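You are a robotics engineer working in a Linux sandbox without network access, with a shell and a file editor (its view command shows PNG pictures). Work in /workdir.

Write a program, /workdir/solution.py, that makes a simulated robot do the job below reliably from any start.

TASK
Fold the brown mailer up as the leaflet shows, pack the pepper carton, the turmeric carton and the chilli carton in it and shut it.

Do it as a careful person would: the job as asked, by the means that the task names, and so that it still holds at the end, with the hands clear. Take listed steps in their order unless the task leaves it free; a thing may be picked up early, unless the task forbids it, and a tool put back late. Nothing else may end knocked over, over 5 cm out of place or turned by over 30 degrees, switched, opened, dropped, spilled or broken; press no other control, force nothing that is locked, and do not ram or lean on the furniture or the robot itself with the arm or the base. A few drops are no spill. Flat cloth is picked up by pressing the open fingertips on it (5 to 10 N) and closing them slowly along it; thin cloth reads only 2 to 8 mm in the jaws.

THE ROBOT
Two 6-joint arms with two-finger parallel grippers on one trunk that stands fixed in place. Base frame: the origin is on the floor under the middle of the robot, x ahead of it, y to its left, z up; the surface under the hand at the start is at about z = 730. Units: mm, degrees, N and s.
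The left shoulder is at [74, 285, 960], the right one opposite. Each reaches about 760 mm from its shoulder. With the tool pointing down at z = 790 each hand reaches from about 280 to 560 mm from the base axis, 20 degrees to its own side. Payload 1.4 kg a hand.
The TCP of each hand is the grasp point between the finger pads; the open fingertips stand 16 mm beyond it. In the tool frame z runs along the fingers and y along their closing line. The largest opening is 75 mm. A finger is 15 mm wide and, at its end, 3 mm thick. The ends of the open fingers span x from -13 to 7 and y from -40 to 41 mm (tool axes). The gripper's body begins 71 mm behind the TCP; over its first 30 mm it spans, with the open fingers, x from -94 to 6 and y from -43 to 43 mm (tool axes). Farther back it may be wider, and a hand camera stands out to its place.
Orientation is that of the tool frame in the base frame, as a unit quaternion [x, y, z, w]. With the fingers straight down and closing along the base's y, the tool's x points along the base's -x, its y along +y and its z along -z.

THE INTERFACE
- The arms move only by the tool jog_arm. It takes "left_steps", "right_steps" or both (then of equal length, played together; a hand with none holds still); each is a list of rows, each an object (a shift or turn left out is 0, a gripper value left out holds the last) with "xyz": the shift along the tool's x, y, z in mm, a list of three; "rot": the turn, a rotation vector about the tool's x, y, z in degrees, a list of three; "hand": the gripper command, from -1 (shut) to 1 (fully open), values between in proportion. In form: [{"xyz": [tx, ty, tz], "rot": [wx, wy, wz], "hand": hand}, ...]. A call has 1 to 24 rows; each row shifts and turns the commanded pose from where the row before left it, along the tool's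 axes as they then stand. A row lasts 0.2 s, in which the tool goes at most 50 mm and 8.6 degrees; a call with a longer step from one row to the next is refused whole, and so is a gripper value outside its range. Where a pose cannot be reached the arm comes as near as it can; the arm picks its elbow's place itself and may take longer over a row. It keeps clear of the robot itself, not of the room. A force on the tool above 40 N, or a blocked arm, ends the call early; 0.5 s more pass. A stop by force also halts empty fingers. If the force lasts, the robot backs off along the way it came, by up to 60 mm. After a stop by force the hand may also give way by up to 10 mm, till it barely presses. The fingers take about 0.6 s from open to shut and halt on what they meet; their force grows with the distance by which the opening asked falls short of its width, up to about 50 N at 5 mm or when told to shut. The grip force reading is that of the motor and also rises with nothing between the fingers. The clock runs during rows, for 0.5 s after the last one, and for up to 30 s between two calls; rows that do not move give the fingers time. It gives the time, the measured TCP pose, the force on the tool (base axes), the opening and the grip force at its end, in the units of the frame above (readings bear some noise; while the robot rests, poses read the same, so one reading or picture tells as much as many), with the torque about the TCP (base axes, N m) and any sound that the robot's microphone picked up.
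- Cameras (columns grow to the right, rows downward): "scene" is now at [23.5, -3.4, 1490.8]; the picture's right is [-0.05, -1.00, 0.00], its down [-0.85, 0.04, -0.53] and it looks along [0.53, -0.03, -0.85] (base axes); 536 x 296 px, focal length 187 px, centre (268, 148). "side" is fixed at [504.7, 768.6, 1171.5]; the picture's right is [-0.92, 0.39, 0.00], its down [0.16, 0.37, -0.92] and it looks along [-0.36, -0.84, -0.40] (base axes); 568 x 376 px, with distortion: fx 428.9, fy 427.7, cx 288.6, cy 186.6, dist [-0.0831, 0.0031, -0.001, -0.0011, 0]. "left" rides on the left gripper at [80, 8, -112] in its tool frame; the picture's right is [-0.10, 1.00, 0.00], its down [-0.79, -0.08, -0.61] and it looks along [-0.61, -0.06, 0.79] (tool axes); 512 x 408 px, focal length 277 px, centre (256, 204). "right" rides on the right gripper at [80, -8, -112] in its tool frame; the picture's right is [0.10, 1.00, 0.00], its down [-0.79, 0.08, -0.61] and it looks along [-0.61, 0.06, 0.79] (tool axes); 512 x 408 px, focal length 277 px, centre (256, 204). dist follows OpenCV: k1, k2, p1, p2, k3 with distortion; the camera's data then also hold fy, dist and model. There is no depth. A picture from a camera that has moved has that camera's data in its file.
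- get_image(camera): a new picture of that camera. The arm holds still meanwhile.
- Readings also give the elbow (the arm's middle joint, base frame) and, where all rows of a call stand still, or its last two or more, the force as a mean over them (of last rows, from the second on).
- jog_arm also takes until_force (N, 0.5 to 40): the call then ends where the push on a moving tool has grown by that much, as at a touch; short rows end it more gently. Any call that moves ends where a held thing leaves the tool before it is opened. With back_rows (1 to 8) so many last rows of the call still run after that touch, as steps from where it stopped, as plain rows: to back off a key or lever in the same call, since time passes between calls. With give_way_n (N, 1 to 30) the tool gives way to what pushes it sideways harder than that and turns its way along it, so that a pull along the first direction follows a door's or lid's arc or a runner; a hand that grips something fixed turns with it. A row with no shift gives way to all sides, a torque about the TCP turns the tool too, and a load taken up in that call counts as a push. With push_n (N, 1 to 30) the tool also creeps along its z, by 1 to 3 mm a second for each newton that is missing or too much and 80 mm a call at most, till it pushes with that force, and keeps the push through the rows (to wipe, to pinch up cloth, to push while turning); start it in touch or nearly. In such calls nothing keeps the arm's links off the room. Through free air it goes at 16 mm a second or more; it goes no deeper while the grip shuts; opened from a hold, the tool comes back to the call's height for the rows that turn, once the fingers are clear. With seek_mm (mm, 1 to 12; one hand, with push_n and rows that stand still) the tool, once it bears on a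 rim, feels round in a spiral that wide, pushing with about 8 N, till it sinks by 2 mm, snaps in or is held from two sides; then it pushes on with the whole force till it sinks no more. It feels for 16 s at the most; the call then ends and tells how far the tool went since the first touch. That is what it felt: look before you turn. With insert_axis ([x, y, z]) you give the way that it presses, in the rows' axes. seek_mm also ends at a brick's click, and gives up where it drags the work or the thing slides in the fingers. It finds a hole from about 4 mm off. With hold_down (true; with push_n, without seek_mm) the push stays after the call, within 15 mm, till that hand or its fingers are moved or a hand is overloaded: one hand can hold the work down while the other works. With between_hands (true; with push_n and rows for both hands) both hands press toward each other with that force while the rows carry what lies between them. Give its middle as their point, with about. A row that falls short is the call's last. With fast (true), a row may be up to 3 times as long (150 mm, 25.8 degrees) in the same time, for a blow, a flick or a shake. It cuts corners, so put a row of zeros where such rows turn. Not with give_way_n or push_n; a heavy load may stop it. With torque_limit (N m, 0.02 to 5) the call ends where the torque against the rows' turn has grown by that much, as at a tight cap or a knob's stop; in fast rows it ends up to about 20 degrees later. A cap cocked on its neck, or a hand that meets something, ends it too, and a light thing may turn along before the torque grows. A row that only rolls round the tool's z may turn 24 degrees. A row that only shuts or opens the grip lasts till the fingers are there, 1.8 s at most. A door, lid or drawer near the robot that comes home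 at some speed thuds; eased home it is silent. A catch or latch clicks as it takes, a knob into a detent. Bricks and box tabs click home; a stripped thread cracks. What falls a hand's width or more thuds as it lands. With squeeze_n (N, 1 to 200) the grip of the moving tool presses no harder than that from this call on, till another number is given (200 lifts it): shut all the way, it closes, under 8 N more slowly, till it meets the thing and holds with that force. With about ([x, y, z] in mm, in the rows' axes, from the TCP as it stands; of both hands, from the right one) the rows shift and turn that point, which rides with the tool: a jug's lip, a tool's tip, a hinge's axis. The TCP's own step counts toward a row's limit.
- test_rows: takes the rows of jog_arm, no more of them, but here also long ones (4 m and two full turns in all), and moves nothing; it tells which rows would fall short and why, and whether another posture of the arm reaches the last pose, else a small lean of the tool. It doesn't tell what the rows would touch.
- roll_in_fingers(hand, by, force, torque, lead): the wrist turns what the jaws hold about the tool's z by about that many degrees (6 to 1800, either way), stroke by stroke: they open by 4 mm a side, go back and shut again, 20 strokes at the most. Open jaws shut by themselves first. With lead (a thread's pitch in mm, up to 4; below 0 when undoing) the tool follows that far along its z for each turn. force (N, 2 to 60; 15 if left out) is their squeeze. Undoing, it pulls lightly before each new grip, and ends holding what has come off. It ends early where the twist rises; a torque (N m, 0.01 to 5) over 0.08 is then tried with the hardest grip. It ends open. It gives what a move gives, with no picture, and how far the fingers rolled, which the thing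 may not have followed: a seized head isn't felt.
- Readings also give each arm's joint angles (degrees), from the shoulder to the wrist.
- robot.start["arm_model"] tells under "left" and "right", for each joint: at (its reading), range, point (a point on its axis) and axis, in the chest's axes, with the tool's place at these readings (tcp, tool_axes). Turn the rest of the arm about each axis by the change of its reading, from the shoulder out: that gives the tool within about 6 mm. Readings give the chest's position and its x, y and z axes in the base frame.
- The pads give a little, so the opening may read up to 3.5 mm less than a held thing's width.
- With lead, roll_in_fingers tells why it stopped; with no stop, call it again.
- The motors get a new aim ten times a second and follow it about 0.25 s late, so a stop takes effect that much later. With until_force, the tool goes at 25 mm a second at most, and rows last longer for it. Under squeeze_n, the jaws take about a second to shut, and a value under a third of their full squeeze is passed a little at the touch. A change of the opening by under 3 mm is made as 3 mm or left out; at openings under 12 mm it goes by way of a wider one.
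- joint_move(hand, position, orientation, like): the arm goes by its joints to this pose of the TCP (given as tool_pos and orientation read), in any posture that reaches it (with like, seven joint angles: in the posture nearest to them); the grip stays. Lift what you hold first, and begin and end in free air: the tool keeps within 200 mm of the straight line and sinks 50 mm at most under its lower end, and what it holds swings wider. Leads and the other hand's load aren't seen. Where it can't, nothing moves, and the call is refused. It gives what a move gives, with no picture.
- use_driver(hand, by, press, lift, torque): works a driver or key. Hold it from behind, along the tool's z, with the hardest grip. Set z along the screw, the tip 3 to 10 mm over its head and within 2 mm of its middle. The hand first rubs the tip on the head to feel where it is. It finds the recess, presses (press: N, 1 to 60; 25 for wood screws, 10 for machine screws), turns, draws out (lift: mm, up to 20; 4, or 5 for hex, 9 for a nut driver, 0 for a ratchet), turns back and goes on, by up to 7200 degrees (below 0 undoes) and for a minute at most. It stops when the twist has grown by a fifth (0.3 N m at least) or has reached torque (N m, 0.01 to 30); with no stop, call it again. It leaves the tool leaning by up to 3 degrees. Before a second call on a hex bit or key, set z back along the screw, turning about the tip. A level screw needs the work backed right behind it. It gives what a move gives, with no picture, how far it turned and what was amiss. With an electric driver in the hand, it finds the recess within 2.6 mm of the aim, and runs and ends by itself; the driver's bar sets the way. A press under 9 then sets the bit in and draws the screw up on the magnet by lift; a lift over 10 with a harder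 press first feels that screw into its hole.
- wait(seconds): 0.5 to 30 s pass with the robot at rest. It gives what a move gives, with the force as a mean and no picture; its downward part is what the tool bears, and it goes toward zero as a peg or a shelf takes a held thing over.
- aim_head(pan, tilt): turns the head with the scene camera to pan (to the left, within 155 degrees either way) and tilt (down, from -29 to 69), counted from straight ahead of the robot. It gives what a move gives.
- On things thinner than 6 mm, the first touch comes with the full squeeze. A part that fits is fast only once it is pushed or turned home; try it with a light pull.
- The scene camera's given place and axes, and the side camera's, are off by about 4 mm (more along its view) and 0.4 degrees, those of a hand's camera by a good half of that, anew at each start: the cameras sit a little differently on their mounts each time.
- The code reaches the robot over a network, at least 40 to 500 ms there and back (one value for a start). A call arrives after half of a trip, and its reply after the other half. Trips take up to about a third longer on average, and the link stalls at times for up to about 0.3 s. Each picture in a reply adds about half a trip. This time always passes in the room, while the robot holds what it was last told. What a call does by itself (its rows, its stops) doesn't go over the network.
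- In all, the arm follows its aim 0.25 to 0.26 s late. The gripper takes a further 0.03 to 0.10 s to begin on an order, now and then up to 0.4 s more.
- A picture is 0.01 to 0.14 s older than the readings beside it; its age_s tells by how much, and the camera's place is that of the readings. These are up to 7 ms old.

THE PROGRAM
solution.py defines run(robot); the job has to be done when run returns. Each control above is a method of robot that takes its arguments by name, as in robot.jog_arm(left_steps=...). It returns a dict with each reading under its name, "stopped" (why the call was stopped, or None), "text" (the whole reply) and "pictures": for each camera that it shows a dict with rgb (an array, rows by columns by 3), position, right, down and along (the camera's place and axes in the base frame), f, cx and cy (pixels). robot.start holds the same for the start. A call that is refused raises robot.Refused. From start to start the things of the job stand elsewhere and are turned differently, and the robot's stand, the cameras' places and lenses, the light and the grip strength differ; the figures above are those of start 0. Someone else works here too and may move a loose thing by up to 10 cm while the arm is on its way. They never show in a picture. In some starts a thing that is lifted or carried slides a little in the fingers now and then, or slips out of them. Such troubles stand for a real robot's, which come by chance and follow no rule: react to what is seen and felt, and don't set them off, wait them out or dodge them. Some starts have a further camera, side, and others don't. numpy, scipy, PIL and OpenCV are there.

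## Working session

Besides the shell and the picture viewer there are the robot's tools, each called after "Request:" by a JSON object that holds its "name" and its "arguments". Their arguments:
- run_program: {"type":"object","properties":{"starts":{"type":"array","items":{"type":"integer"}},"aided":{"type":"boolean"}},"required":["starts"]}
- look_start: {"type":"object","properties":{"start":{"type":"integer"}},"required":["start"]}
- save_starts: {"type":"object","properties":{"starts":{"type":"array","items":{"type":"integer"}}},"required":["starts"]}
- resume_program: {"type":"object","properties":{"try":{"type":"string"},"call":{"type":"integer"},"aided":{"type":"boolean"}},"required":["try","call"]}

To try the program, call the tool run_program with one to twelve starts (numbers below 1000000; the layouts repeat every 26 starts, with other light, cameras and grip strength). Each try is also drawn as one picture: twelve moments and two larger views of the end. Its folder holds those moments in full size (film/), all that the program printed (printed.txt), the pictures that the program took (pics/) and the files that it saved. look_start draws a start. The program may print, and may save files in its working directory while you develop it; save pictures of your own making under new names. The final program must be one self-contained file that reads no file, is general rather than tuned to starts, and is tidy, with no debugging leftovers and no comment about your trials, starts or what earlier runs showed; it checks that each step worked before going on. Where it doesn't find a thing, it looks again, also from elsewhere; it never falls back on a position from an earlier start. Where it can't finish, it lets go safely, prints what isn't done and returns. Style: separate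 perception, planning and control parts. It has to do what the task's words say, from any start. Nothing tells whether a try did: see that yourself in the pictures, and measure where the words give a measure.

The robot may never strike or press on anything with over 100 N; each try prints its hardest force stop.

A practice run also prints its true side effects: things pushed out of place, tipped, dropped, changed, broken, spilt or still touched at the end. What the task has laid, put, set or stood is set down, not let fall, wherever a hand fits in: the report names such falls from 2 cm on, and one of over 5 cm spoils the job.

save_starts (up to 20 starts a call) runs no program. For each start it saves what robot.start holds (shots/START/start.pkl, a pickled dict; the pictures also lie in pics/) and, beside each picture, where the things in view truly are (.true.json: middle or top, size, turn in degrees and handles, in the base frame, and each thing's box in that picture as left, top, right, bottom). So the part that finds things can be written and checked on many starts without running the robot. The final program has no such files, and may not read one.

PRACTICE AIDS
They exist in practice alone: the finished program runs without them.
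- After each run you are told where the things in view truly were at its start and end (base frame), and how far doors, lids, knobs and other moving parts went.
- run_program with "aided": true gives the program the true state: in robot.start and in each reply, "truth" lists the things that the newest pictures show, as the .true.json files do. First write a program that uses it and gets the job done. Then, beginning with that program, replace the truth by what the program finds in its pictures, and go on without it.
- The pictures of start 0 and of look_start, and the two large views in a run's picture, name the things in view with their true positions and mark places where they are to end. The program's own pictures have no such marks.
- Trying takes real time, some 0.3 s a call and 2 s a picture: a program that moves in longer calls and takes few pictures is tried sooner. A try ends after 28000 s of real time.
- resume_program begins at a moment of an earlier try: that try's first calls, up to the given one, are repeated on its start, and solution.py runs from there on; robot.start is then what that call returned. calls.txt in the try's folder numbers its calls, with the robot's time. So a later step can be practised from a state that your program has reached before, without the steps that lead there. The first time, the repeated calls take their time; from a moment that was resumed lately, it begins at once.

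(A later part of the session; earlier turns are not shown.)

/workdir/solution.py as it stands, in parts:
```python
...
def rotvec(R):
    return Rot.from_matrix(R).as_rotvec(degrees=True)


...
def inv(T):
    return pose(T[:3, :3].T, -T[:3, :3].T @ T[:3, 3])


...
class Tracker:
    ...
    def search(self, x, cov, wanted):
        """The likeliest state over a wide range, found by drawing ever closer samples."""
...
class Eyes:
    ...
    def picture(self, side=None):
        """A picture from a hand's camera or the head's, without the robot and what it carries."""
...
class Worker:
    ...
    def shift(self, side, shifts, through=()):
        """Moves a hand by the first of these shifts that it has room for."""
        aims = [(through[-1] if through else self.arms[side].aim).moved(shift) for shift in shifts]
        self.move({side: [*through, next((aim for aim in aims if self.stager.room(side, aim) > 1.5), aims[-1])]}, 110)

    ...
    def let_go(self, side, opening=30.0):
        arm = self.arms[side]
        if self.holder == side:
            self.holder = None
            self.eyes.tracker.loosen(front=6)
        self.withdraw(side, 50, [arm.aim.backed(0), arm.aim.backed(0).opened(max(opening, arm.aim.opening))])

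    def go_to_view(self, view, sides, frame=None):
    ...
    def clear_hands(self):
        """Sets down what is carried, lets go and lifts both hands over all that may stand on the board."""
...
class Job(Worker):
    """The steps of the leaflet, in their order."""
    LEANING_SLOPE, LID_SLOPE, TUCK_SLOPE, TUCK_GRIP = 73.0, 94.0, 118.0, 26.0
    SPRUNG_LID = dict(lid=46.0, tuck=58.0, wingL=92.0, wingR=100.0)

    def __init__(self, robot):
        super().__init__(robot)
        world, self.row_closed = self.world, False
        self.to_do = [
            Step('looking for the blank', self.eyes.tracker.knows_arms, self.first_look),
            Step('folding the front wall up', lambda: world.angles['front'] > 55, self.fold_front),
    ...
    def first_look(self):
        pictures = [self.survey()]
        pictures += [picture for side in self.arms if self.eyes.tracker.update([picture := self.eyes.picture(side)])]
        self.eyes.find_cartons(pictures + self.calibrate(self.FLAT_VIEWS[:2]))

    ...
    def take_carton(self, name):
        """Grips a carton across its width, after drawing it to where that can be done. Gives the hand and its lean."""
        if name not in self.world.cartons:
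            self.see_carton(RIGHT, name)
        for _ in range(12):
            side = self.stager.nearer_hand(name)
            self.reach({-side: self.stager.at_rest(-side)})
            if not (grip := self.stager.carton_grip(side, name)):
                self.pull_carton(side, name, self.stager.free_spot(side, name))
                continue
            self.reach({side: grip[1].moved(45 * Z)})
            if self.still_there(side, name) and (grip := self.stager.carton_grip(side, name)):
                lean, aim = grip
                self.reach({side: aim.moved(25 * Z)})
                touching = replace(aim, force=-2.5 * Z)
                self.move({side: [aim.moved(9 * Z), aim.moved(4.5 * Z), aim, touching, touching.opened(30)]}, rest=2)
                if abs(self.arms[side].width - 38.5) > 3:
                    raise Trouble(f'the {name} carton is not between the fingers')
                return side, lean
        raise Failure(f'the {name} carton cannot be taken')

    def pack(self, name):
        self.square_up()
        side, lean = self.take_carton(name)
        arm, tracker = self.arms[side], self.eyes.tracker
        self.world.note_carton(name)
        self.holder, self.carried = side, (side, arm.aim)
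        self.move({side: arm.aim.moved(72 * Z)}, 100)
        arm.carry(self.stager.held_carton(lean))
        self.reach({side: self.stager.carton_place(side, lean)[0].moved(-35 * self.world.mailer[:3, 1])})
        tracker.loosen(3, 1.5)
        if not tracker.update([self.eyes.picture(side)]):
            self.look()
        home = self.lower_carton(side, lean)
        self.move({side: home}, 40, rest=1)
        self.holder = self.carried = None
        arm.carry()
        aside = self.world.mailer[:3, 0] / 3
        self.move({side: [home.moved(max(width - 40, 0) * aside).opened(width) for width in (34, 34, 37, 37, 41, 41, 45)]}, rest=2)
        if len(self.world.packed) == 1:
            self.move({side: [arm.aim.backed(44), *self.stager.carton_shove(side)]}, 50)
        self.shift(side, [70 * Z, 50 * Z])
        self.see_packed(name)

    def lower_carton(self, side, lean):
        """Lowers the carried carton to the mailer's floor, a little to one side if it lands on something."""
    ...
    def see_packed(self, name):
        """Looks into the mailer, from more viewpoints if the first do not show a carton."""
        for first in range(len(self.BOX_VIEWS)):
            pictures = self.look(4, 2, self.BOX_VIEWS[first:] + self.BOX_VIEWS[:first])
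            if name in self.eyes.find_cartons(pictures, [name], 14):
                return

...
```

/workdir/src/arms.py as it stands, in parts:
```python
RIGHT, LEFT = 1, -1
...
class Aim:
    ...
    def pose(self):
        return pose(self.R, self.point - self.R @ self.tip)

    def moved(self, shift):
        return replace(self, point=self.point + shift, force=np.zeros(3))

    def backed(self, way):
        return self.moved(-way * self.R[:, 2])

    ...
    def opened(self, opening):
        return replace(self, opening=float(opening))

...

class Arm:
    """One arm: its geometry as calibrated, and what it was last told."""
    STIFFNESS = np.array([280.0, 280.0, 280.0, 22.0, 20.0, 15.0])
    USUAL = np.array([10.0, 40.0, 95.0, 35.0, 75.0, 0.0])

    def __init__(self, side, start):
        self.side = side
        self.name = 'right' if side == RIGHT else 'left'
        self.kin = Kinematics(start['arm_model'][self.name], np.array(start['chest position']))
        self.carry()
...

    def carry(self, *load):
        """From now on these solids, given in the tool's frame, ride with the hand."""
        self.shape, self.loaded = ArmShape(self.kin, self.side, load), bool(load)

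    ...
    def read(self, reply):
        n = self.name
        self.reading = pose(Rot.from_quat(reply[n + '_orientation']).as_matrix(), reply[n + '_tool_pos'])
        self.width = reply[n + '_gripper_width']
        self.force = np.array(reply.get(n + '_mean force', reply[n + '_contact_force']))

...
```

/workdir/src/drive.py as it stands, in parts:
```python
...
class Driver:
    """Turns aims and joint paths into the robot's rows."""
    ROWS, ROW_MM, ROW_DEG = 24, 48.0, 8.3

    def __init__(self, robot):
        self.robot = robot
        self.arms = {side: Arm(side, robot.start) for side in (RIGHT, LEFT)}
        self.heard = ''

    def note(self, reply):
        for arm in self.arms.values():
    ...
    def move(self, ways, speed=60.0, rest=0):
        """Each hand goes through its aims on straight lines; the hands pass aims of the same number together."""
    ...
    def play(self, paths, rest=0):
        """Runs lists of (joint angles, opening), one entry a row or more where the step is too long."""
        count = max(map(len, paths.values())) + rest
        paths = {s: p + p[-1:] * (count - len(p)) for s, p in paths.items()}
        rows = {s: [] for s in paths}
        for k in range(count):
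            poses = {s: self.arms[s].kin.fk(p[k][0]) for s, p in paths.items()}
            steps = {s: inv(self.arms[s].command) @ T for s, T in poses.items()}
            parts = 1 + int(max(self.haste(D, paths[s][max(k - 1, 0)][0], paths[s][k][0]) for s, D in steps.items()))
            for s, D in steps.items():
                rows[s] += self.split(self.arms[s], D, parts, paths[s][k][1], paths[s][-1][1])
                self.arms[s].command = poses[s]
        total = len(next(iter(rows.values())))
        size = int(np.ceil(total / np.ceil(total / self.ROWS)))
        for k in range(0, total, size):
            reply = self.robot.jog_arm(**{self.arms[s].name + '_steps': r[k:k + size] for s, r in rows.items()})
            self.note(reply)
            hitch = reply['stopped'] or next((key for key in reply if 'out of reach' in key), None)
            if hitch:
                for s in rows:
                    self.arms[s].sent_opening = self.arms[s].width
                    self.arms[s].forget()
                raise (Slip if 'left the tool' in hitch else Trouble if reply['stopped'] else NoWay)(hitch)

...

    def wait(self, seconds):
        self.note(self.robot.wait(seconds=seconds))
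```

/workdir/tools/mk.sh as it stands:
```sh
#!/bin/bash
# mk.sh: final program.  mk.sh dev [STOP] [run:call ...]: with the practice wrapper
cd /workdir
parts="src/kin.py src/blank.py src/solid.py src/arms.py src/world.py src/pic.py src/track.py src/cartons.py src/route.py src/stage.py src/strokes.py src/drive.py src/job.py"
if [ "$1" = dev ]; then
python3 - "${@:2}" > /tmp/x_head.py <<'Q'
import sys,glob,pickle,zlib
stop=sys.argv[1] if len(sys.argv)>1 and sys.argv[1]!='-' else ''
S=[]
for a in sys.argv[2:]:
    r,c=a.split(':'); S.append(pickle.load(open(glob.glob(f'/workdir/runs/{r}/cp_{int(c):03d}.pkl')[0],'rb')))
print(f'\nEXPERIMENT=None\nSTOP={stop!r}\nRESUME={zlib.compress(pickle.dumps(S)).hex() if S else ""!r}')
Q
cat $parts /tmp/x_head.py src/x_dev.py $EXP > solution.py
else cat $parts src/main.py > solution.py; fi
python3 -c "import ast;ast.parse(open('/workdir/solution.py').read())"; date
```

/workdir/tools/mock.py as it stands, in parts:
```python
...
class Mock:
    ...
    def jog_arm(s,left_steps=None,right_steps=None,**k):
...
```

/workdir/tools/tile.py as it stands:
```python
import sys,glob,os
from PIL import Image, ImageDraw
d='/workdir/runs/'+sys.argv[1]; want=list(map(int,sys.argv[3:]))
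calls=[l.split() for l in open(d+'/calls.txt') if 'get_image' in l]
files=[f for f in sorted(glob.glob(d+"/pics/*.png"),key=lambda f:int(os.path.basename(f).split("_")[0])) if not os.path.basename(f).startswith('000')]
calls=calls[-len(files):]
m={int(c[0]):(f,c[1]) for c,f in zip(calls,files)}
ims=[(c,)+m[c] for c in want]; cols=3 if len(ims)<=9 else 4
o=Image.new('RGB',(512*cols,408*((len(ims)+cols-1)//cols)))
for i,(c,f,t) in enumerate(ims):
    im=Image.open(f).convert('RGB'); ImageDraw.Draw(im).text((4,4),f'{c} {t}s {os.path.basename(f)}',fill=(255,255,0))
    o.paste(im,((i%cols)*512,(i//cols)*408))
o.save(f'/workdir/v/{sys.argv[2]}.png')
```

View /workdir/v/a.png

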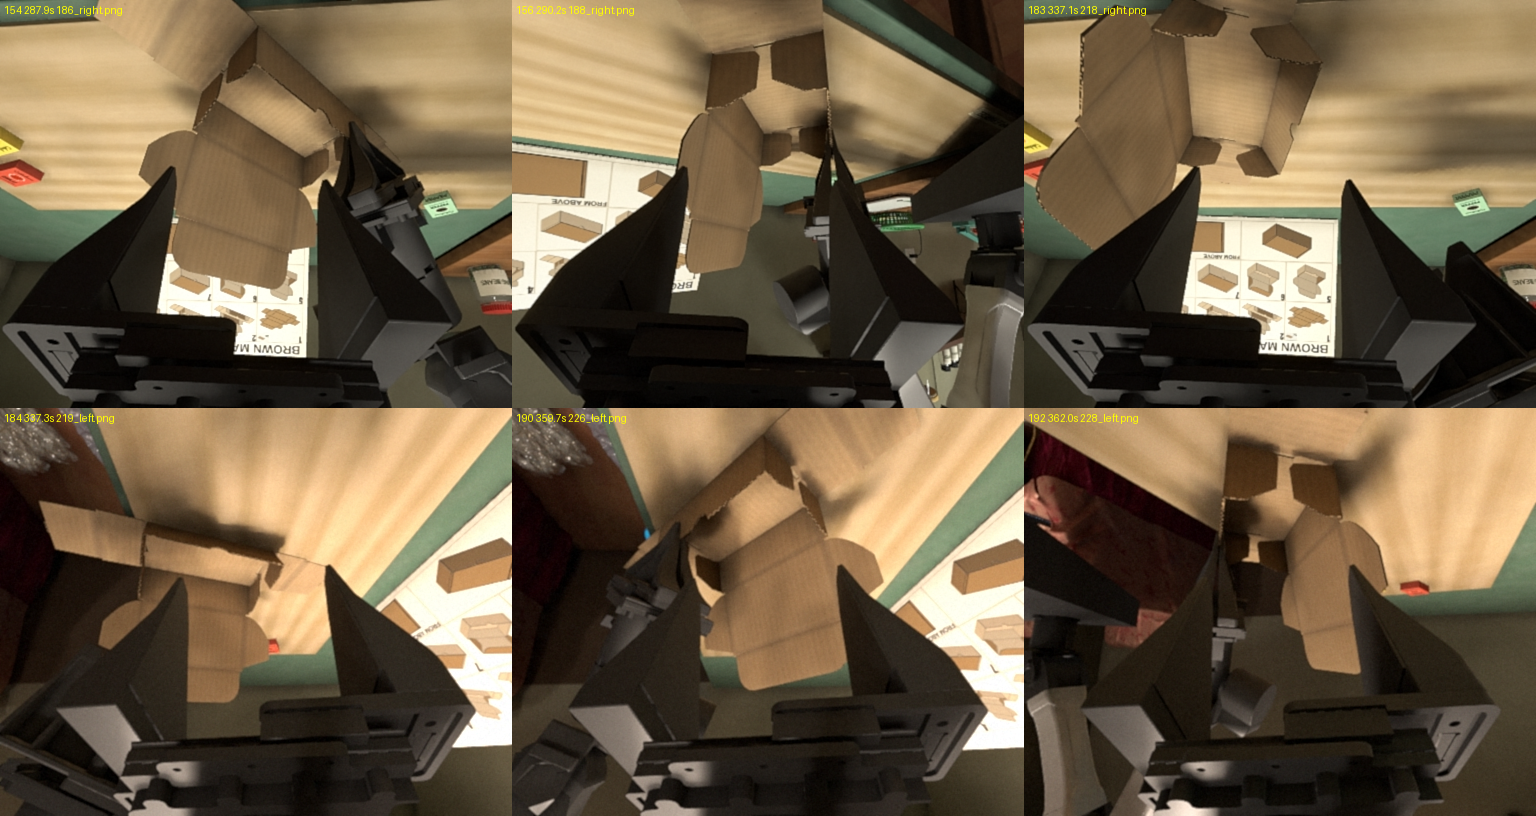

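View /workdir/runs/069_start1059/film.png

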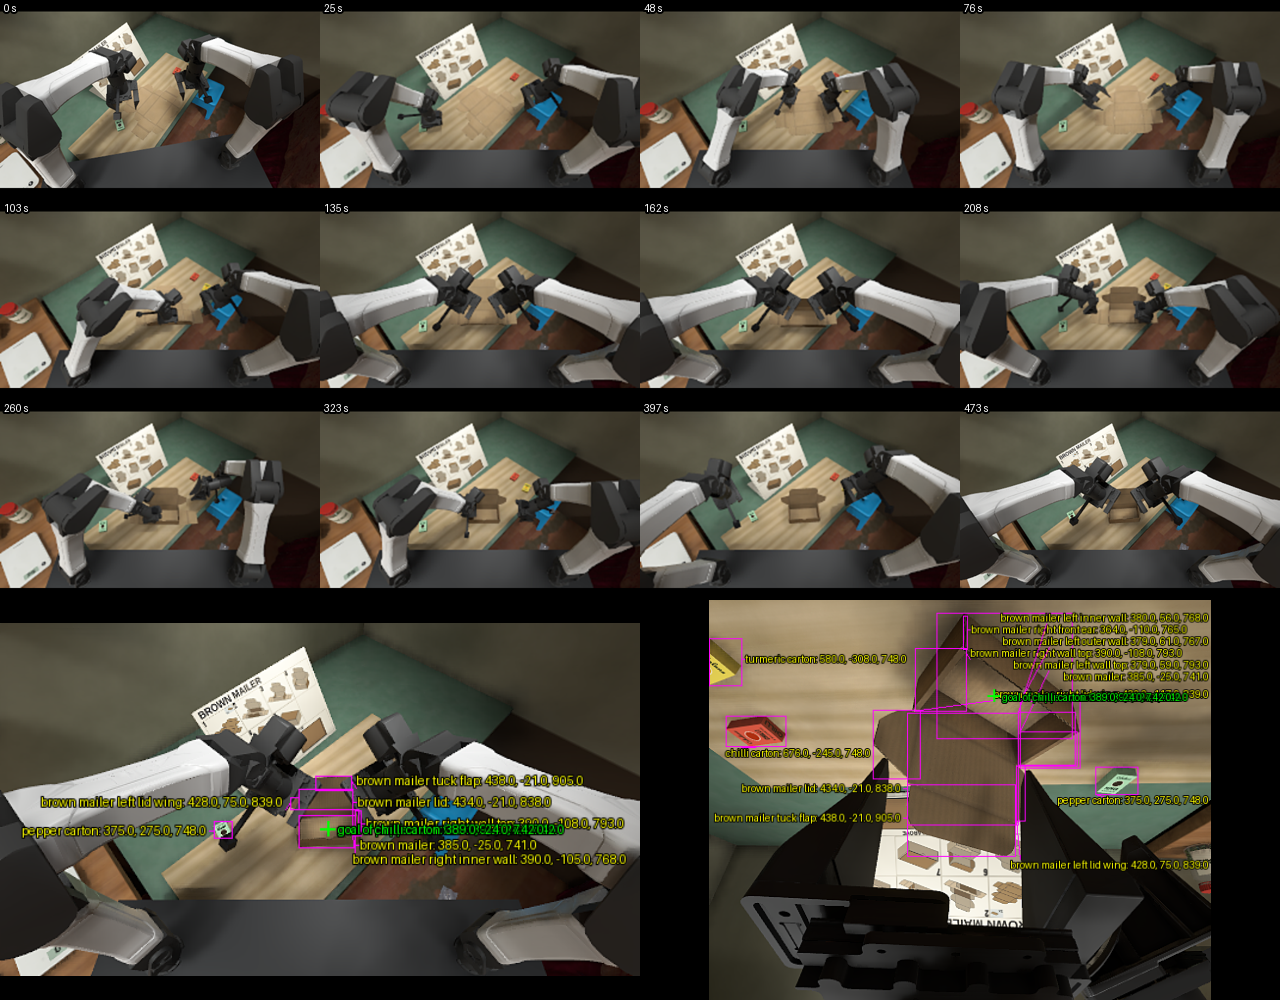

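View /workdir/runs/069_start1055/film.png

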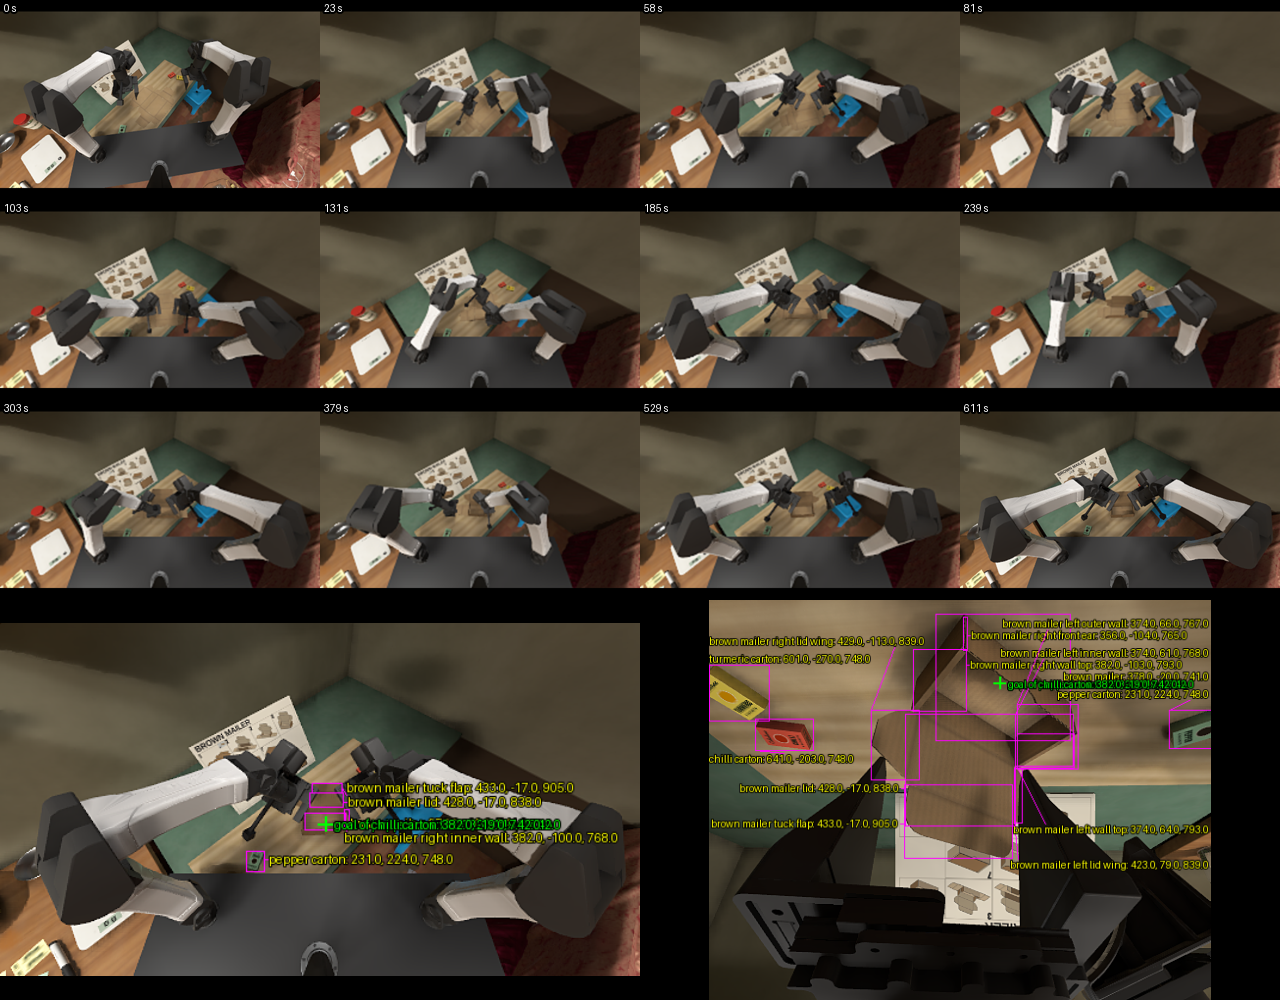

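```bash
cd /workdir; sed -n 1265,1304p solution.py; sed -n 1355,1445p solution.py; cat src/x_dev.py | head -120; ls -t *.py exp* 2>/dev/null | head; ls runs/06[26]*/log.pkl | wc -l; diff <(cat src/kin.py src/blank.py src/solid.py src/arms.py src/world.py src/pic.py src/track.py src/cartons.py src/route.py src/stage.py src/strokes.py src/drive.py src/job.py src/x_dev.py) runs/068_start10/solution.py | tail -50 | cut -c1-200
```

```text
def off_platform(frame):
    """How far a hand that works at a place leans away from the robot, to keep clear of its platform."""
    return np.clip((290 - frame[0, 3]) / 2.5, 0, 14)


Pull = namedtuple('Pull', 'gap z opening longest cameras leans')


class Stager:
    """Picks places on the board, and how the hands stand there so that they keep clear of things and of the robot."""
    TIPS, NEAREST = 6, 290.0
    BEST_PLACE, CORNER, OVERHANG = np.array([382.0, 4.0]), np.array([70.0, -87.0, 0.0]), 16.0
    SLOTS = [(-42, -47), (9, 9), (48, 46)]
    LANES = np.array([(u, v, 0) for u in range(100, 201, 20) for v in range(110, 191, 20)]
                     + [(s * u, v, 0) for s in (-1, 1) for u in range(190, 271, 20) for v in range(-45, 26, 14)])
    LEANS = [lean for lean in product(range(-60, 61, 12), range(-60, 37, 6)) if np.hypot(*lean) < 66]
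    UPRIGHT = [lean for lean in LEANS if np.hypot(*lean) < 33]
    RAKE = Pull(14, 6, 28, 999, (-90, 90), [(0, v) for v in range(-50, 51, 10)])
    HOOKS = Pull(16, 6, 0, 75, (0, 180), LEANS), Pull(9, 9, 0, 75, (0, 180), LEANS)
    PRESSES = [Pull(-inside, 17, 0, 90, (90, -90, 45, 135, 0, 180), leans) for leans, inside in product((UPRIGHT, LEANS), (19, 12))]
    PULLS = [*product((RAKE, HOOKS[0], PRESSES[0]), [0]), *product(HOOKS, (0, 25, -25, 50, -50)), *product(PRESSES[1:], [0])]
    TOPPLES = [(Pull(-20, 40, 0, 36, (90, -90, 45, 135, 0, 180), leans), 0) for leans in (UPRIGHT, LEANS)]

    def __init__(self, arms, world):
        self.arms, self.world = arms, world

    def room(self, side, aim, things=np.zeros((0, 3))):
        """The least clearance of an arm at an aim, its joints' limits included."""
        arm = self.arms[side]
        q = arm.solve(replace(aim, force=np.zeros(3)))
        margin = arm.kin.margin(q)
        if margin < -10:
            return 1.5 * margin
        solids = arm.solids(q, aim.opening)
        beads, sizes = solids.beads()
        each = solids.distances(things).min(1, initial=99)
        each[:self.TIPS] += 5
        floor = (self.world.headroom(beads) - sizes)[solids.owner >= self.TIPS].min() + 4
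        return min(1.5 * margin, floor, (TRUNK.distances(beads) - sizes).min() - 8, each.min())

    def nearer_hand(self, name):
        return min(self.arms, key=lambda side: np.linalg.norm(self.arms[side].kin.base - self.world.cartons[name][:3, 3]))

    def free_runs(self, name, spots):
        """What a carton lacks on its straight ways to these spots: room beside other things, and the board under it."""
        start = self.world.cartons[name][:2, 3]
        others = [apply(T, CARTON_TOP) for other, T in self.world.cartons.items() if other != name]
        things = cKDTree(np.concatenate([self.world.card()] + others)[:, :2])
        room = things.query(start + (spots - start)[:, None] * np.linspace(0.1, 1, 10)[:, None])[0]
        lacks = [42 - self.world.board_margin(spots), min(42, things.query(start)[0] - 4) - room.min(1)]
        return np.maximum(lacks, 0).sum(0), room[:, -1]

    def free_spot(self, side, name, ground=None):
        """A place on the board to which a carton can be drawn straight, and where the hand can take it however it lies."""
        spots = np.mgrid[200:720:10, -460:461:10].reshape(2, -1).T.astype(float)
        length, reach = (np.linalg.norm(spots - point[:2], axis=1) for point in (self.world.cartons[name][:, 3], self.arms[side].kin.base))
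        lack, room = self.free_runs(name, spots)
        lack += np.maximum(30 - length, 0) + (np.maximum(60 - ground.query(spots)[0], 0) if ground else 0)
        ease = np.minimum(np.min([spots[:, 0] - 320, 515 - reach, room - 70], 0), 25)
        return spots[np.argmax(ease * (0.3 if ground else 1) - 10 * lack - 0.06 * length)]

    def facing(self, side, point):
        """A frame on the board whose v points away from an arm's foot."""
        out = point[:2] - self.arms[side].kin.base[:2]
        return level(*point[:2], np.degrees(np.arctan2(out[1], out[0])) - 90, BOARD_Z)

    @staticmethod
    def hovering(aim):
        return aim.moved(25 * Z).backed(35).opened(60 - 30 * abs(aim.R[2, 1]))

    def fingertip(self, side, hand, spot, leans, things):
        """The room of a hand whose fingertips come down on a spot, and its aim, at the least of these leans that leaves enough."""
        best = -99, None
        for lean in sorted(leans, key=np.linalg.norm):
            aim = hand(*spot, lean=lean)
            if self.arms[side].margin(aim) > 3:
                room = min(self.room(side, at, things) for at in (aim, aim.moved(25 * Z), self.hovering(aim)))
                best = max(best, (min(room, 14) - 0.06 * np.linalg.norm(lean), aim), key=lambda option: option[0])
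                if room > 12:
                    break
        return best

    def carton_pull(self, side, name, goal, pulls=PULLS):
        """The first and last aims of a pull towards a goal, and where it leaves the carton.

        Two fingertips rake it along from behind. Where they can't, one hooks it, or else presses on its top, for a short way."""
        carton, things = self.world.cartons[name], self.world.obstacles(but=name)
        whole = np.append(goal - carton[:2, 3], 0)
        for (gap, z, opening, longest, cameras, leans), swerve in pulls:
            length, way = min(np.linalg.norm(whole), longest), rot(Z, swerve) @ unit(whole)
            frame, end = level(*carton[:2, 3], np.degrees(np.arctan2(way[1], way[0])) + 90, BOARD_Z), (carton[:3, 3] + length * way)[:2]
            if swerve and self.free_runs(name, end[None])[0] > 8:
                continue
            rim = apply(inv(frame) @ carton, CARTON_RIM)
            behind = rim[np.abs(rim[:, 0]) < 12 + opening / 2, 1].max() + gap if gap > 0 else rim[np.abs(rim[:, 0]) < 3, 1].min() - gap
            for camera in cameras:
                hand = Hand(frame, side, camera=camera, tip=LOWEST, opening=opening)
                room, first = self.fingertip(side, hand, (0, behind, z), leans, things)
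                if room > 1:
                    room, last = self.fingertip(side, hand, (0, min(behind, 22) - length, z), leans, things)
                if room > 1:
                    return *(replace(aim, force=-15 * (gap < 0) * Z) for aim in (first, last)), end
        raise Trouble(f'the {name} carton is out of reach')

    def carton_topple(self, side, name):
        """A pull at the top of a carton that stands on its edge: to where it has room to fall, and rather away from the robot."""
        goals = apply(self.world.cartons[name], np.array([36 * X, -36 * X]))[:, :2]
        best, other = goals[np.argsort(10 * self.free_runs(name, goals)[0] - goals[:, 0])]
        try:
            return self.carton_pull(side, name, best, self.TOPPLES)
        except Trouble:
            return self.carton_pull(side, name, other, self.TOPPLES)

    def carton_hold(self, side, frame, lean, opening):
        return Hand(frame, side, lean=(0, -lean), camera=-90, opening=opening)(0, -3, -3.5)

    def carton_grip(self, side, name):
        """How far the hand leans, and its aim, to take a carton across its width; None where there is no room for it."""
        things, options = self.world.obstacles(but=name), []
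        for lean in (22, 27, 32, 37):
            for half in (0, 180):
                aim = self.carton_hold(side, self.world.cartons[name] @ pose(rot(Z, half)), lean, 66)
                room = min(self.room(side, aim.moved(z * Z), things) for z in (0, 45))
                options.append((min(room, 12) - 0.1 * abs(lean - 34), lean, aim))
        room, *grip = max(options, key=lambda option: option[0])
        return grip if room > 4 else None

    def held_carton(self, lean):
        """A gripped carton as a solid in the tool's frame."""
        return inv(self.carton_hold(RIGHT, np.eye(4), lean, 0).pose()), CARTON / 2, 2.0



import pickle, zlib, time, traceback, sys
np.set_printoptions(suppress=True, precision=1, linewidth=160)
TRUE_NAMES = {'front wall': 'front', 'back wall': 'back', 'lid': 'lid', 'tuck flap': 'tuck'}
for _s in ('left', 'right'):
    for _a, _b in (('front ear', 'fear'), ('back ear', 'bear'), ('lid wing', 'wing'), ('outer wall', 'outer'), ('wall top', 'top'), ('inner wall', 'inner')):
        TRUE_NAMES[f'{_s} {_a}'] = _b + _s[0].upper()


class Stop(Exception):
    pass


class Spy:
    """Wraps the robot: logs calls and keeps the newest truth."""
    def __init__(self, robot):
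        self.robot, self.start, self.Refused = robot, robot.start, robot.Refused
        self.things, self.log, self.last, self.before, self.fresh = {}, [], robot.start, 0, set()
        self.see(robot.start)

    def see(self, r):
        for t in r.get('truth') or []:
            self.things[t['name']] = t

    def __getattr__(self, name):
        def call(**k):
            r = getattr(self.robot, name)(**k)
            self.see(r)
            if 'time' in r: self.last = r
            keep = {a: b for a, b in r.items() if a not in ('text', 'pictures')}
            if name == 'get_image':
                self.fresh |= {t['name'] for t in r.get('truth') or []}
                shot = r['pictures'][k['camera']]
                if shot: keep['shot'] = {a: b for a, b in shot.items() if a != 'rgb'}
            self.log.append(dict(call=name, args=k, reply=keep))
            return r
        return call

    def calls(self):
        return self.before + len(self.log)

    def angles(self):
        return {TRUE_NAMES[n[13:]]: t['now'] for n, t in self.things.items() if 'now' in t and n[13:] in TRUE_NAMES}

    def pose(self, name, z):
        t = self.things[name]
        return level(t['centre'][0], t['centre'][1], t['yaw'], z)


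def state_of(job):
    tr = job.eyes.tracker
    return dict(arms={s: (a.command, a.aim.__dict__, a.sent_opening, a.errors, a.reading, a.width) for s, a in job.arms.items()},
                world=pickle.loads(pickle.dumps(job.world.__dict__)), cov=tr.cov.copy(), fits=dict(tr.fits),
                own={k: v for k, v in job.__dict__.items() if isinstance(v, (int, float, str, bool, set, type(None))) and not k.startswith('x_')})


def restore(job, state):
    job.world.__dict__.update(state['world'])
    job.__dict__.update(state['own'])
    job.eyes.tracker.cov, job.eyes.tracker.fits = state['cov'], state['fits']
    for s, (command, aim, opening, errors, reading, width) in state['arms'].items():
        a = job.arms[s]
        a.set_errors(errors)
        a.command, a.aim, a.sent_opening, a.reading, a.width = command, Aim(**aim), opening, reading, width


class DevJob(Job):
    def __init__(self, robot):
        self.spy = Spy(robot)
        self.x_mock = type(robot).__name__ == 'Mock'
        super().__init__(self.spy)
        self.shown, self.looks, self.trace, self.x_depth = {}, [], open('trace.txt', 'w'), 0
        if self.x_mock:
            return robot.attach(self)
        eyes, tracker = self.eyes, self.eyes.tracker
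        picture, update, find, play = eyes.picture, tracker.update, eyes.find_cartons, self.driver.play

        def picture2(side=None, *a):
            p = picture(side, *a)
            p.call, p.readings = len(self.spy.log) - 1, {s: (a.reading, a.width) for s, a in self.arms.items()}
            return p

        def update2(pictures, far=False, or_else=None):
            state, unsure = state_of(self), [n for n, d in tracker.doubts(tracker.cov).items() if d > 3]
            t0 = time.process_time()
            ok = update(pictures, far, or_else)
            fresh = {TRUE_NAMES.get(n[13:]) for n in self.spy.fresh}
            self.looks.append(dict(state=state, pictures=[(p.call, p.arm and p.arm.side, p.readings) for p in pictures], things=dict(self.spy.things), fresh=fresh, ok=ok))
            s = f'look{len(self.looks) - 1} {"".join(p.arm.name[0] if p.arm else "s" for p in pictures)} {tracker.share:.2f}{" FAR" * far}{"" if ok else " REJECTED"} {time.process_time() - t0:.1f}s'
            if ok and 'brown mailer' in self.spy.things:
                D, A, doubts = inv(self.spy.pose('brown mailer', 741)) @ self.world.mailer, self.spy.angles(), tracker.doubts(tracker.cov)
                s += f' dM{np.r_[D[:2, 3], heading(D)]}'
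                s += ''.join(f' {n}{"" if n in fresh else "?"}={A[n]:.0f}:{self.world.angles[n] - A[n]:+.0f}' + (f'~{doubts[n]:.0f}' if doubts[n] > 3 else '')
                             for n in A if n in unsure or (n in fresh and abs(self.world.angles[n] - A[n]) > 4))
                self.spy.fresh = set()
            self.say(s, False)
            return ok

        def find2(pictures, *a, **k):
            found = find(pictures, *a, **k)
            try:
                tell(found)
            except Exception as e:
                self.say(f'DEVERR {e!r}', False)
            return found

        def tell(found):
            s = 'cartons'
            for n, d in found.items():
                s += f' {n} ~{d:.0f}'
                if n + ' carton' in self.spy.things:
                    T = self.spy.pose(n + ' carton', 748)
                    C = self.world.cartons[n] if n in self.world.cartons else self.world.mailer @ self.world.packed[n]
                    D, B = inv(T) @ C, inv(self.spy.pose('brown mailer', 741)) @ T
                    s += f' at{T[:2, 3]} d{np.r_[(C - T)[:2, 3], wrap(2 * heading(D)) / 2]}'
                    if np.abs(B[:2, 3]).max() < 80: s += f' BOX{np.r_[B[:2, 3], wrap(2 * heading(B)) / 2, self.spy.things[n + " carton"]["centre"][2]]}'
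            self.say(s, False)

        def play2(*a):
solution.py
0
2431a2432,2435
> EXPERIMENT=None
> STOP=''
> RESUME=''
> 
2618a2623,2650
> 
> def EXPERIMENT(job):
>     job.first_look()
>     name, side = 'pepper', LEFT
>     tell = lambda tag: print(tag, job.spy.last['time'], {k: job.spy.things['pepper carton'][k] for k in ('centre', 'yaw')})
>     job.reach({RIGHT: job.stager.at_rest(RIGHT)})
>     job.see_carton(side, name)
>     for inside in (4, 6, 3):
>         T = job.world.cartons[name]
>         goal = max(apply(T, np.array([30 * X, -30 * X]))[:, :2], key=lambda g: g[0] + 0.3 * g[1])
>         first, last, end = job.stager.carton_pull(side, name, goal, [(Pull(-inside, 17, 0, 30, (90, -90, 45, 135, 0, 180), l), 0) for l in (Stager.UPRIGHT, Stager.LEANS)])
>         job.reach({side: first.moved(25 * Z)})
>         job.move({side: first}, 50, rest=1)
>         mid = first.towards(last, 0.45).sunk(7)
>         job.move({side: [mid, last.sunk(7)]}, 40)
>         job.move({side: [last.moved(10 * unit(last.point - first.point)), job.stager.hovering(last.moved(10 * unit(last.point - first.point)))]}, 60)
>         job.eyes.picture()
>         job.eyes.picture(side)
>         tell('flipped?')
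>         up = job.spy.things['pepper carton']['centre'][2] > 755
>         job.see_carton(side, name)
>         tell('seen')
>         print('believed', job.world.cartons[name][:3, 3])
>         if up or job.spy.last['time'] > 75:
>             break
>     if job.spy.things['pepper carton']['centre'][2] > 755:
>         job.see_carton(side, name)
>         tell('seen again')ls: cannot access 'runs/06[26]*/log.pkl': No such file or directory
```

```bash
cd /workdir; grep -n "" runs/069_start1059/calls.txt | sed -n 200,240p | cut -d: -f2 | tr '\n' ';'; python3 tools/tile.py 069_start1059 a $(grep get_image runs/069_start1059/calls.txt | awk '$1<214{print $1}' | tail -3) 215 228 230; cat tools/lib.py | head -30; cat tools/py
```

```text
200 347.1 s jog_arm;201 348.9 s jog_arm;202 350.5 s jog_arm;203 350.5 s get_image;204 353.0 s jog_arm;205 353.1 s get_image;206 354.5 s jog_arm;207 356.5 s jog_arm;208 356.5 s get_image;209 358.1 s jog_arm;210 361.3 s jog_arm;211 362.9 s jog_arm;212 364.3 s jog_arm;213 366.1 s jog_arm;214 368.6 s jog_arm;215 368.7 s get_image;216 368.8 s get_image;217 370.4 s jog_arm;218 370.4 s get_image;219 370.5 s get_image;220 370.8 s get_image;221 374.6 s jog_arm;222 375.7 s aim_head;223 375.8 s get_image;224 376.8 s get_image;225 376.9 s get_image;226 379.7 s jog_arm;227 383.4 s jog_arm;228 383.4 s get_image;229 386.1 s jog_arm;230 386.1 s get_image;231 389.0 s jog_arm;232 391.7 s jog_arm;233 393.5 s jog_arm;234 394.8 s jog_arm;235 397.0 s jog_arm;236 399.6 s jog_arm;237 399.6 s get_image;238 399.7 s get_image;239 401.3 s jog_arm;240 401.3 s get_image;import sys,pickle,glob,json,time,os
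sys.path.insert(0,'/workdir/tools')
from dev import tile
for _f in ('kin','blank','solid','arms','world','pic','track','cartons','route','stage','strokes','drive','job'):
    if os.path.exists(f'/workdir/src/{_f}.py'): exec(compile(open(f'/workdir/src/{_f}.py').read(),_f,'exec'),globals())
np.set_printoptions(suppress=True,precision=1,linewidth=170)
TRUE_NAMES = {'front wall': 'front', 'back wall': 'back', 'lid': 'lid', 'tuck flap': 'tuck'}
for _s in ('left', 'right'):
    for _a, _b in (('front ear', 'fear'), ('back ear', 'bear'), ('lid wing', 'wing'), ('outer wall', 'outer'), ('wall top', 'top'), ('inner wall', 'inner')):
        TRUE_NAMES[f'{_s} {_a}'] = _b + _s[0].upper()
def shots(name):
    """yields (camera, shot, last reply with readings, things so far, fresh names)"""
    L=pickle.load(open(glob.glob(f'/workdir/runs/{name}/log.pkl')[0],'rb')); st=L['start']; last=st
    things={t['name']:t for t in st.get('truth') or []}; out=[]
    for e in L['log']:
        r=e['reply']
        if 'time' in r: last=r
        things={**things,**{t['name']:t for t in r.get('truth') or []}}
        if e['call']=='get_image': out.append((e['args']['camera'],r['pictures'][e['args']['camera']],last,things,{t['name'] for t in r.get('truth') or []}))
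    return st,out
def tpose(t,z=None): return level(t['centre'][0],t['centre'][1],t['yaw'],z or t['centre'][2])
def tangles(things): return {TRUE_NAMES[n[13:]]:t['now'] for n,t in things.items() if 'now' in t and n[13:] in TRUE_NAMES}
def perr(A,B): D=inv(B)@A; return np.r_[D[:2,3],wrap(heading(D))]
def draw(shot,seen,pic=None,text=''):
    im=shot['rgb'].copy()
    if pic is not None: im=(im*(.5+.5*pic.free[...,None])).astype(np.uint8)
    if len(seen.index):
        for p,n,s in zip(seen.pixels,seen.normals,seen.support()):
            d=np.array([-n[1],n[0]])*4
            cv2.line(im,tuple(np.int32((p-d)*16)),tuple(np.int32((p+d)*16)),(0,0,255) if s>.4 else (255,0,0),1,cv2.LINE_AA,4)
#!/bin/bash
PYTHONPATH=$PYTHONPATH:/workdir/tools exec python3 "$@"
```

View /workdir/v/a.png

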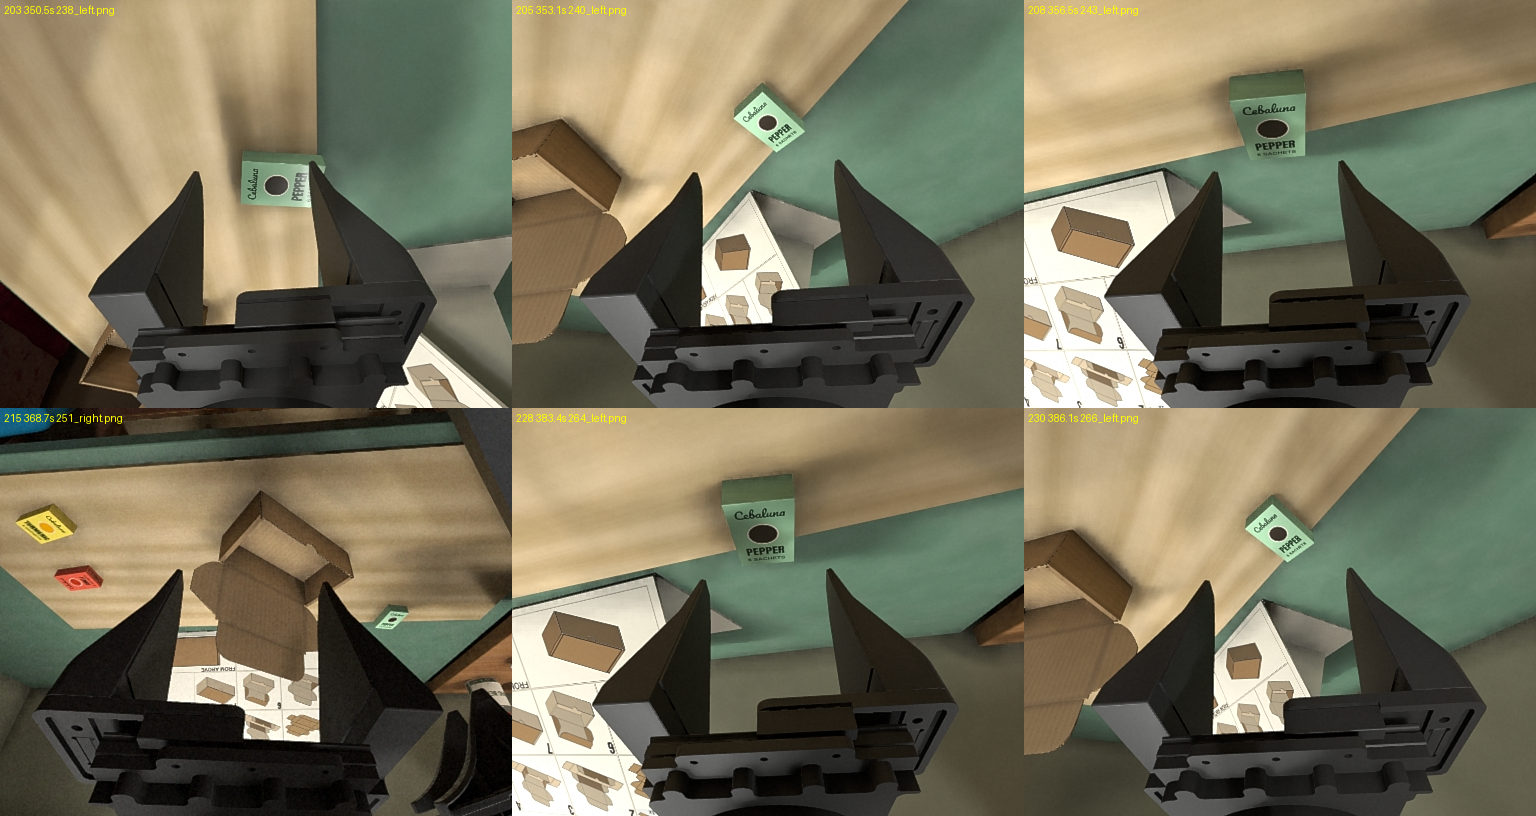

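```bash
cd /workdir; grep -n "self.heard = ''" -B3 -A2 src/drive.py; sed -n 345,361p solution.py; python3 - <<'Q'
import re
def sub(f,a,b):
    s=open('src/'+f).read(); assert s.count(a)==1,(f,a,s.count(a)); open('src/'+f,'w').write(s.replace(a,b))
import glob
def where(a): return [f[4:] for f in glob.glob('src/*.py') if a in open(f).read() and 'x_dev' not in f][0]
def S(a,b): sub(where(a),a,b)
S("""    def carry(self, *load):""","""    def shuns(self, aim):
        \"\"\"Whether the robot has fallen short of a pose like this one.\"\"\"
        steps = [inv(T) @ aim.pose() for T in self.unreached]
        return any(np.linalg.norm(D[:3, 3]) < 30 and np.linalg.norm(rotvec(D[:3, :3])) < 16 for D in steps)

    def carry(self, *load):""")
S("""class Arm:
""","""class Arm:
""")
S("""        if margin < -10:
            return 1.5 * margin
""","""        if margin < -10 or arm.shuns(aim):
            return 1.5 * min(margin, -10)
""")
S("""                    self.arms[s].sent_opening = self.arms[s].width
""","""                    if f'{self.arms[s].name} hand out of reach' in hitch:
                        self.arms[s].unreached.append(poses[s])
                    self.arms[s].sent_opening = self.arms[s].width
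""")
S("""    def wait(self, seconds):
""","""    def limit_grip(self, side, force=FULL_GRIP):
        \"\"\"From now on a hand squeezes no harder than this.\"\"\"
        if self.grips[side] != force:
            self.grips[side] = force
            self.note(self.robot.jog_arm(**{self.arms[side].name + '_steps': [{'xyz': [0, 0, 0]}]}, squeeze_n=force))

    def wait(self, seconds):
""")
S("ROWS, ROW_MM, ROW_DEG = 24, 48.0, 8.3","ROWS, ROW_MM, ROW_DEG, FULL_GRIP = 24, 48.0, 8.3, 200")
S("""        self.heard = ''

    def note""","""        self.heard, self.grips = '', dict.fromkeys(self.arms, self.FULL_GRIP)

    def note""")
S("""                touching = replace(aim, force=-2.5 * Z)
                self.move({side: [aim.moved(9 * Z), aim.moved(4.5 * Z), aim, touching, touching.opened(30)]}, rest=2)
""","""                touching = replace(aim, force=-2.5 * Z)
                self.driver.limit_grip(side, self.CARTON_GRIP)
                self.move({side: [aim.moved(9 * Z), aim.moved(4.5 * Z), aim, touching, touching.opened(30)]}, rest=5)
""")
S("LEANING_SLOPE, LID_SLOPE, TUCK_SLOPE, TUCK_GRIP = 73.0, 94.0, 118.0, 26.0","LEANING_SLOPE, LID_SLOPE, TUCK_SLOPE, TUCK_GRIP, CARTON_GRIP = 73.0, 94.0, 118.0, 26.0, 32")
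S("""        self.shift(side, [70 * Z, 50 * Z])
        self.see_packed(name)
""","""        self.shift(side, [70 * Z, 50 * Z])
        self.driver.limit_grip(side)
        self.see_packed(name)
""")
S("""        self.holder = None
        for side, arm in self.arms.items():
            if (rise""","""        self.holder = None
        for side, arm in self.arms.items():
            self.driver.limit_grip(side)
            if (rise""")
s=open('src/arms.py').read()
m=re.search(r"(class Arm:.*?def __init__\(self, side, start\):\n)",s,re.S)
s=s[:m.end()]+"        self.unreached = []\n"+s[m.end():]
open('src/arms.py','w').write(s)
Q
cat > /tmp/exp.py <<'Q'

def EXPERIMENT(job):
    job.first_look()
    name = 'pepper'
    def tell(tag, side):
        r = job.spy.last; n = job.arms[side].name
        print(tag, r['time'], 'width', r[n + '_gripper_width'], 'force', r[n + '_grasp_force'], job.spy.things['pepper carton']['centre'])
    for _ in range(4):
        try:
            side, lean = job.take_carton(name)
            break
        except Trouble as t:
            print('TROUBLE', job.spy.last['time'], t, [f'{f.name}:{f.line[:60]}' for f in traceback.extract_tb(t.__traceback__)][1:4])
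            print([T[:3].round(2).tolist() for T in job.arms[LEFT].unreached[-1:]])
            job.clear_hands()
            if job.spy.last['time'] > 85:
                return
    else:
        return
    arm = job.arms[side]; low = arm.aim
    tell('gentle', side)
    job.move({side: low.moved(72 * Z)}, 100)
    job.eyes.picture(side); tell('lifted', side)
    job.move({side: [low.moved(20 * Z), low.backed(0)]}, 60, rest=1); tell('down', side)
    for ws in ((34, 34, 37, 37, 41, 41, 45),):
        job.move({side: [arm.aim.opened(w) for w in ws]}, rest=2); tell('opened', side)
    job.driver.limit_grip(side)
    job.move({side: arm.aim.opened(30)}, rest=2); tell('full', side)
    job.driver.wait(1); tell('full later', side)
    job.move({side: [arm.aim.opened(55), arm.aim.opened(55).moved(60 * Z)]}); tell('left', side)
Q
EXP=/tmp/exp.py tools/mk.sh dev - && python3 -c "
import importlib.util as u
s=u.spec_from_file_location('s','solution.py'); m=u.module_from_spec(s); s.loader.exec_module(m); print('ok')"; sed -n '/^class Aim/,/def moved/p' solution.py
```

```text
11-    def __init__(self, robot):
12-        self.robot = robot
13-        self.arms = {side: Arm(side, robot.start) for side in (RIGHT, LEFT)}
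14:        self.heard = ''
15-
16-    def note(self, reply):
class Arm:
    """One arm: its geometry as calibrated, and what it was last told."""
    STIFFNESS = np.array([280.0, 280.0, 280.0, 22.0, 20.0, 15.0])
    USUAL = np.array([10.0, 40.0, 95.0, 35.0, 75.0, 0.0])

    def __init__(self, side, start):
        self.side = side
        self.name = 'right' if side == RIGHT else 'left'
        self.kin = Kinematics(start['arm_model'][self.name], np.array(start['chest position']))
        self.carry()
        along, right = unit([-0.61, 0.061 * side, 0.792]), unit([0.1 * side, 1, 0])
        self.eye_design = pose(np.column_stack([right, np.cross(along, right), along]), [80, -8 * side, -111.5])
        self.set_errors(np.zeros(24))
        self.read(start)
        self.sent_opening = self.width
        self.forget()

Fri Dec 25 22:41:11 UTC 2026
ok
class Aim:
    """Where a point of the hand shall be, how the hand is turned and opened, and how hard it pushes there."""
    point: np.ndarray
    R: np.ndarray
    tip: np.ndarray = field(default_factory=TIP.copy)
    force: np.ndarray = field(default_factory=lambda: np.zeros(3))
    opening: float = 0.0

    def pose(self):
        return pose(self.R, self.point - self.R @ self.tip)

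    def moved(self, shift):
```

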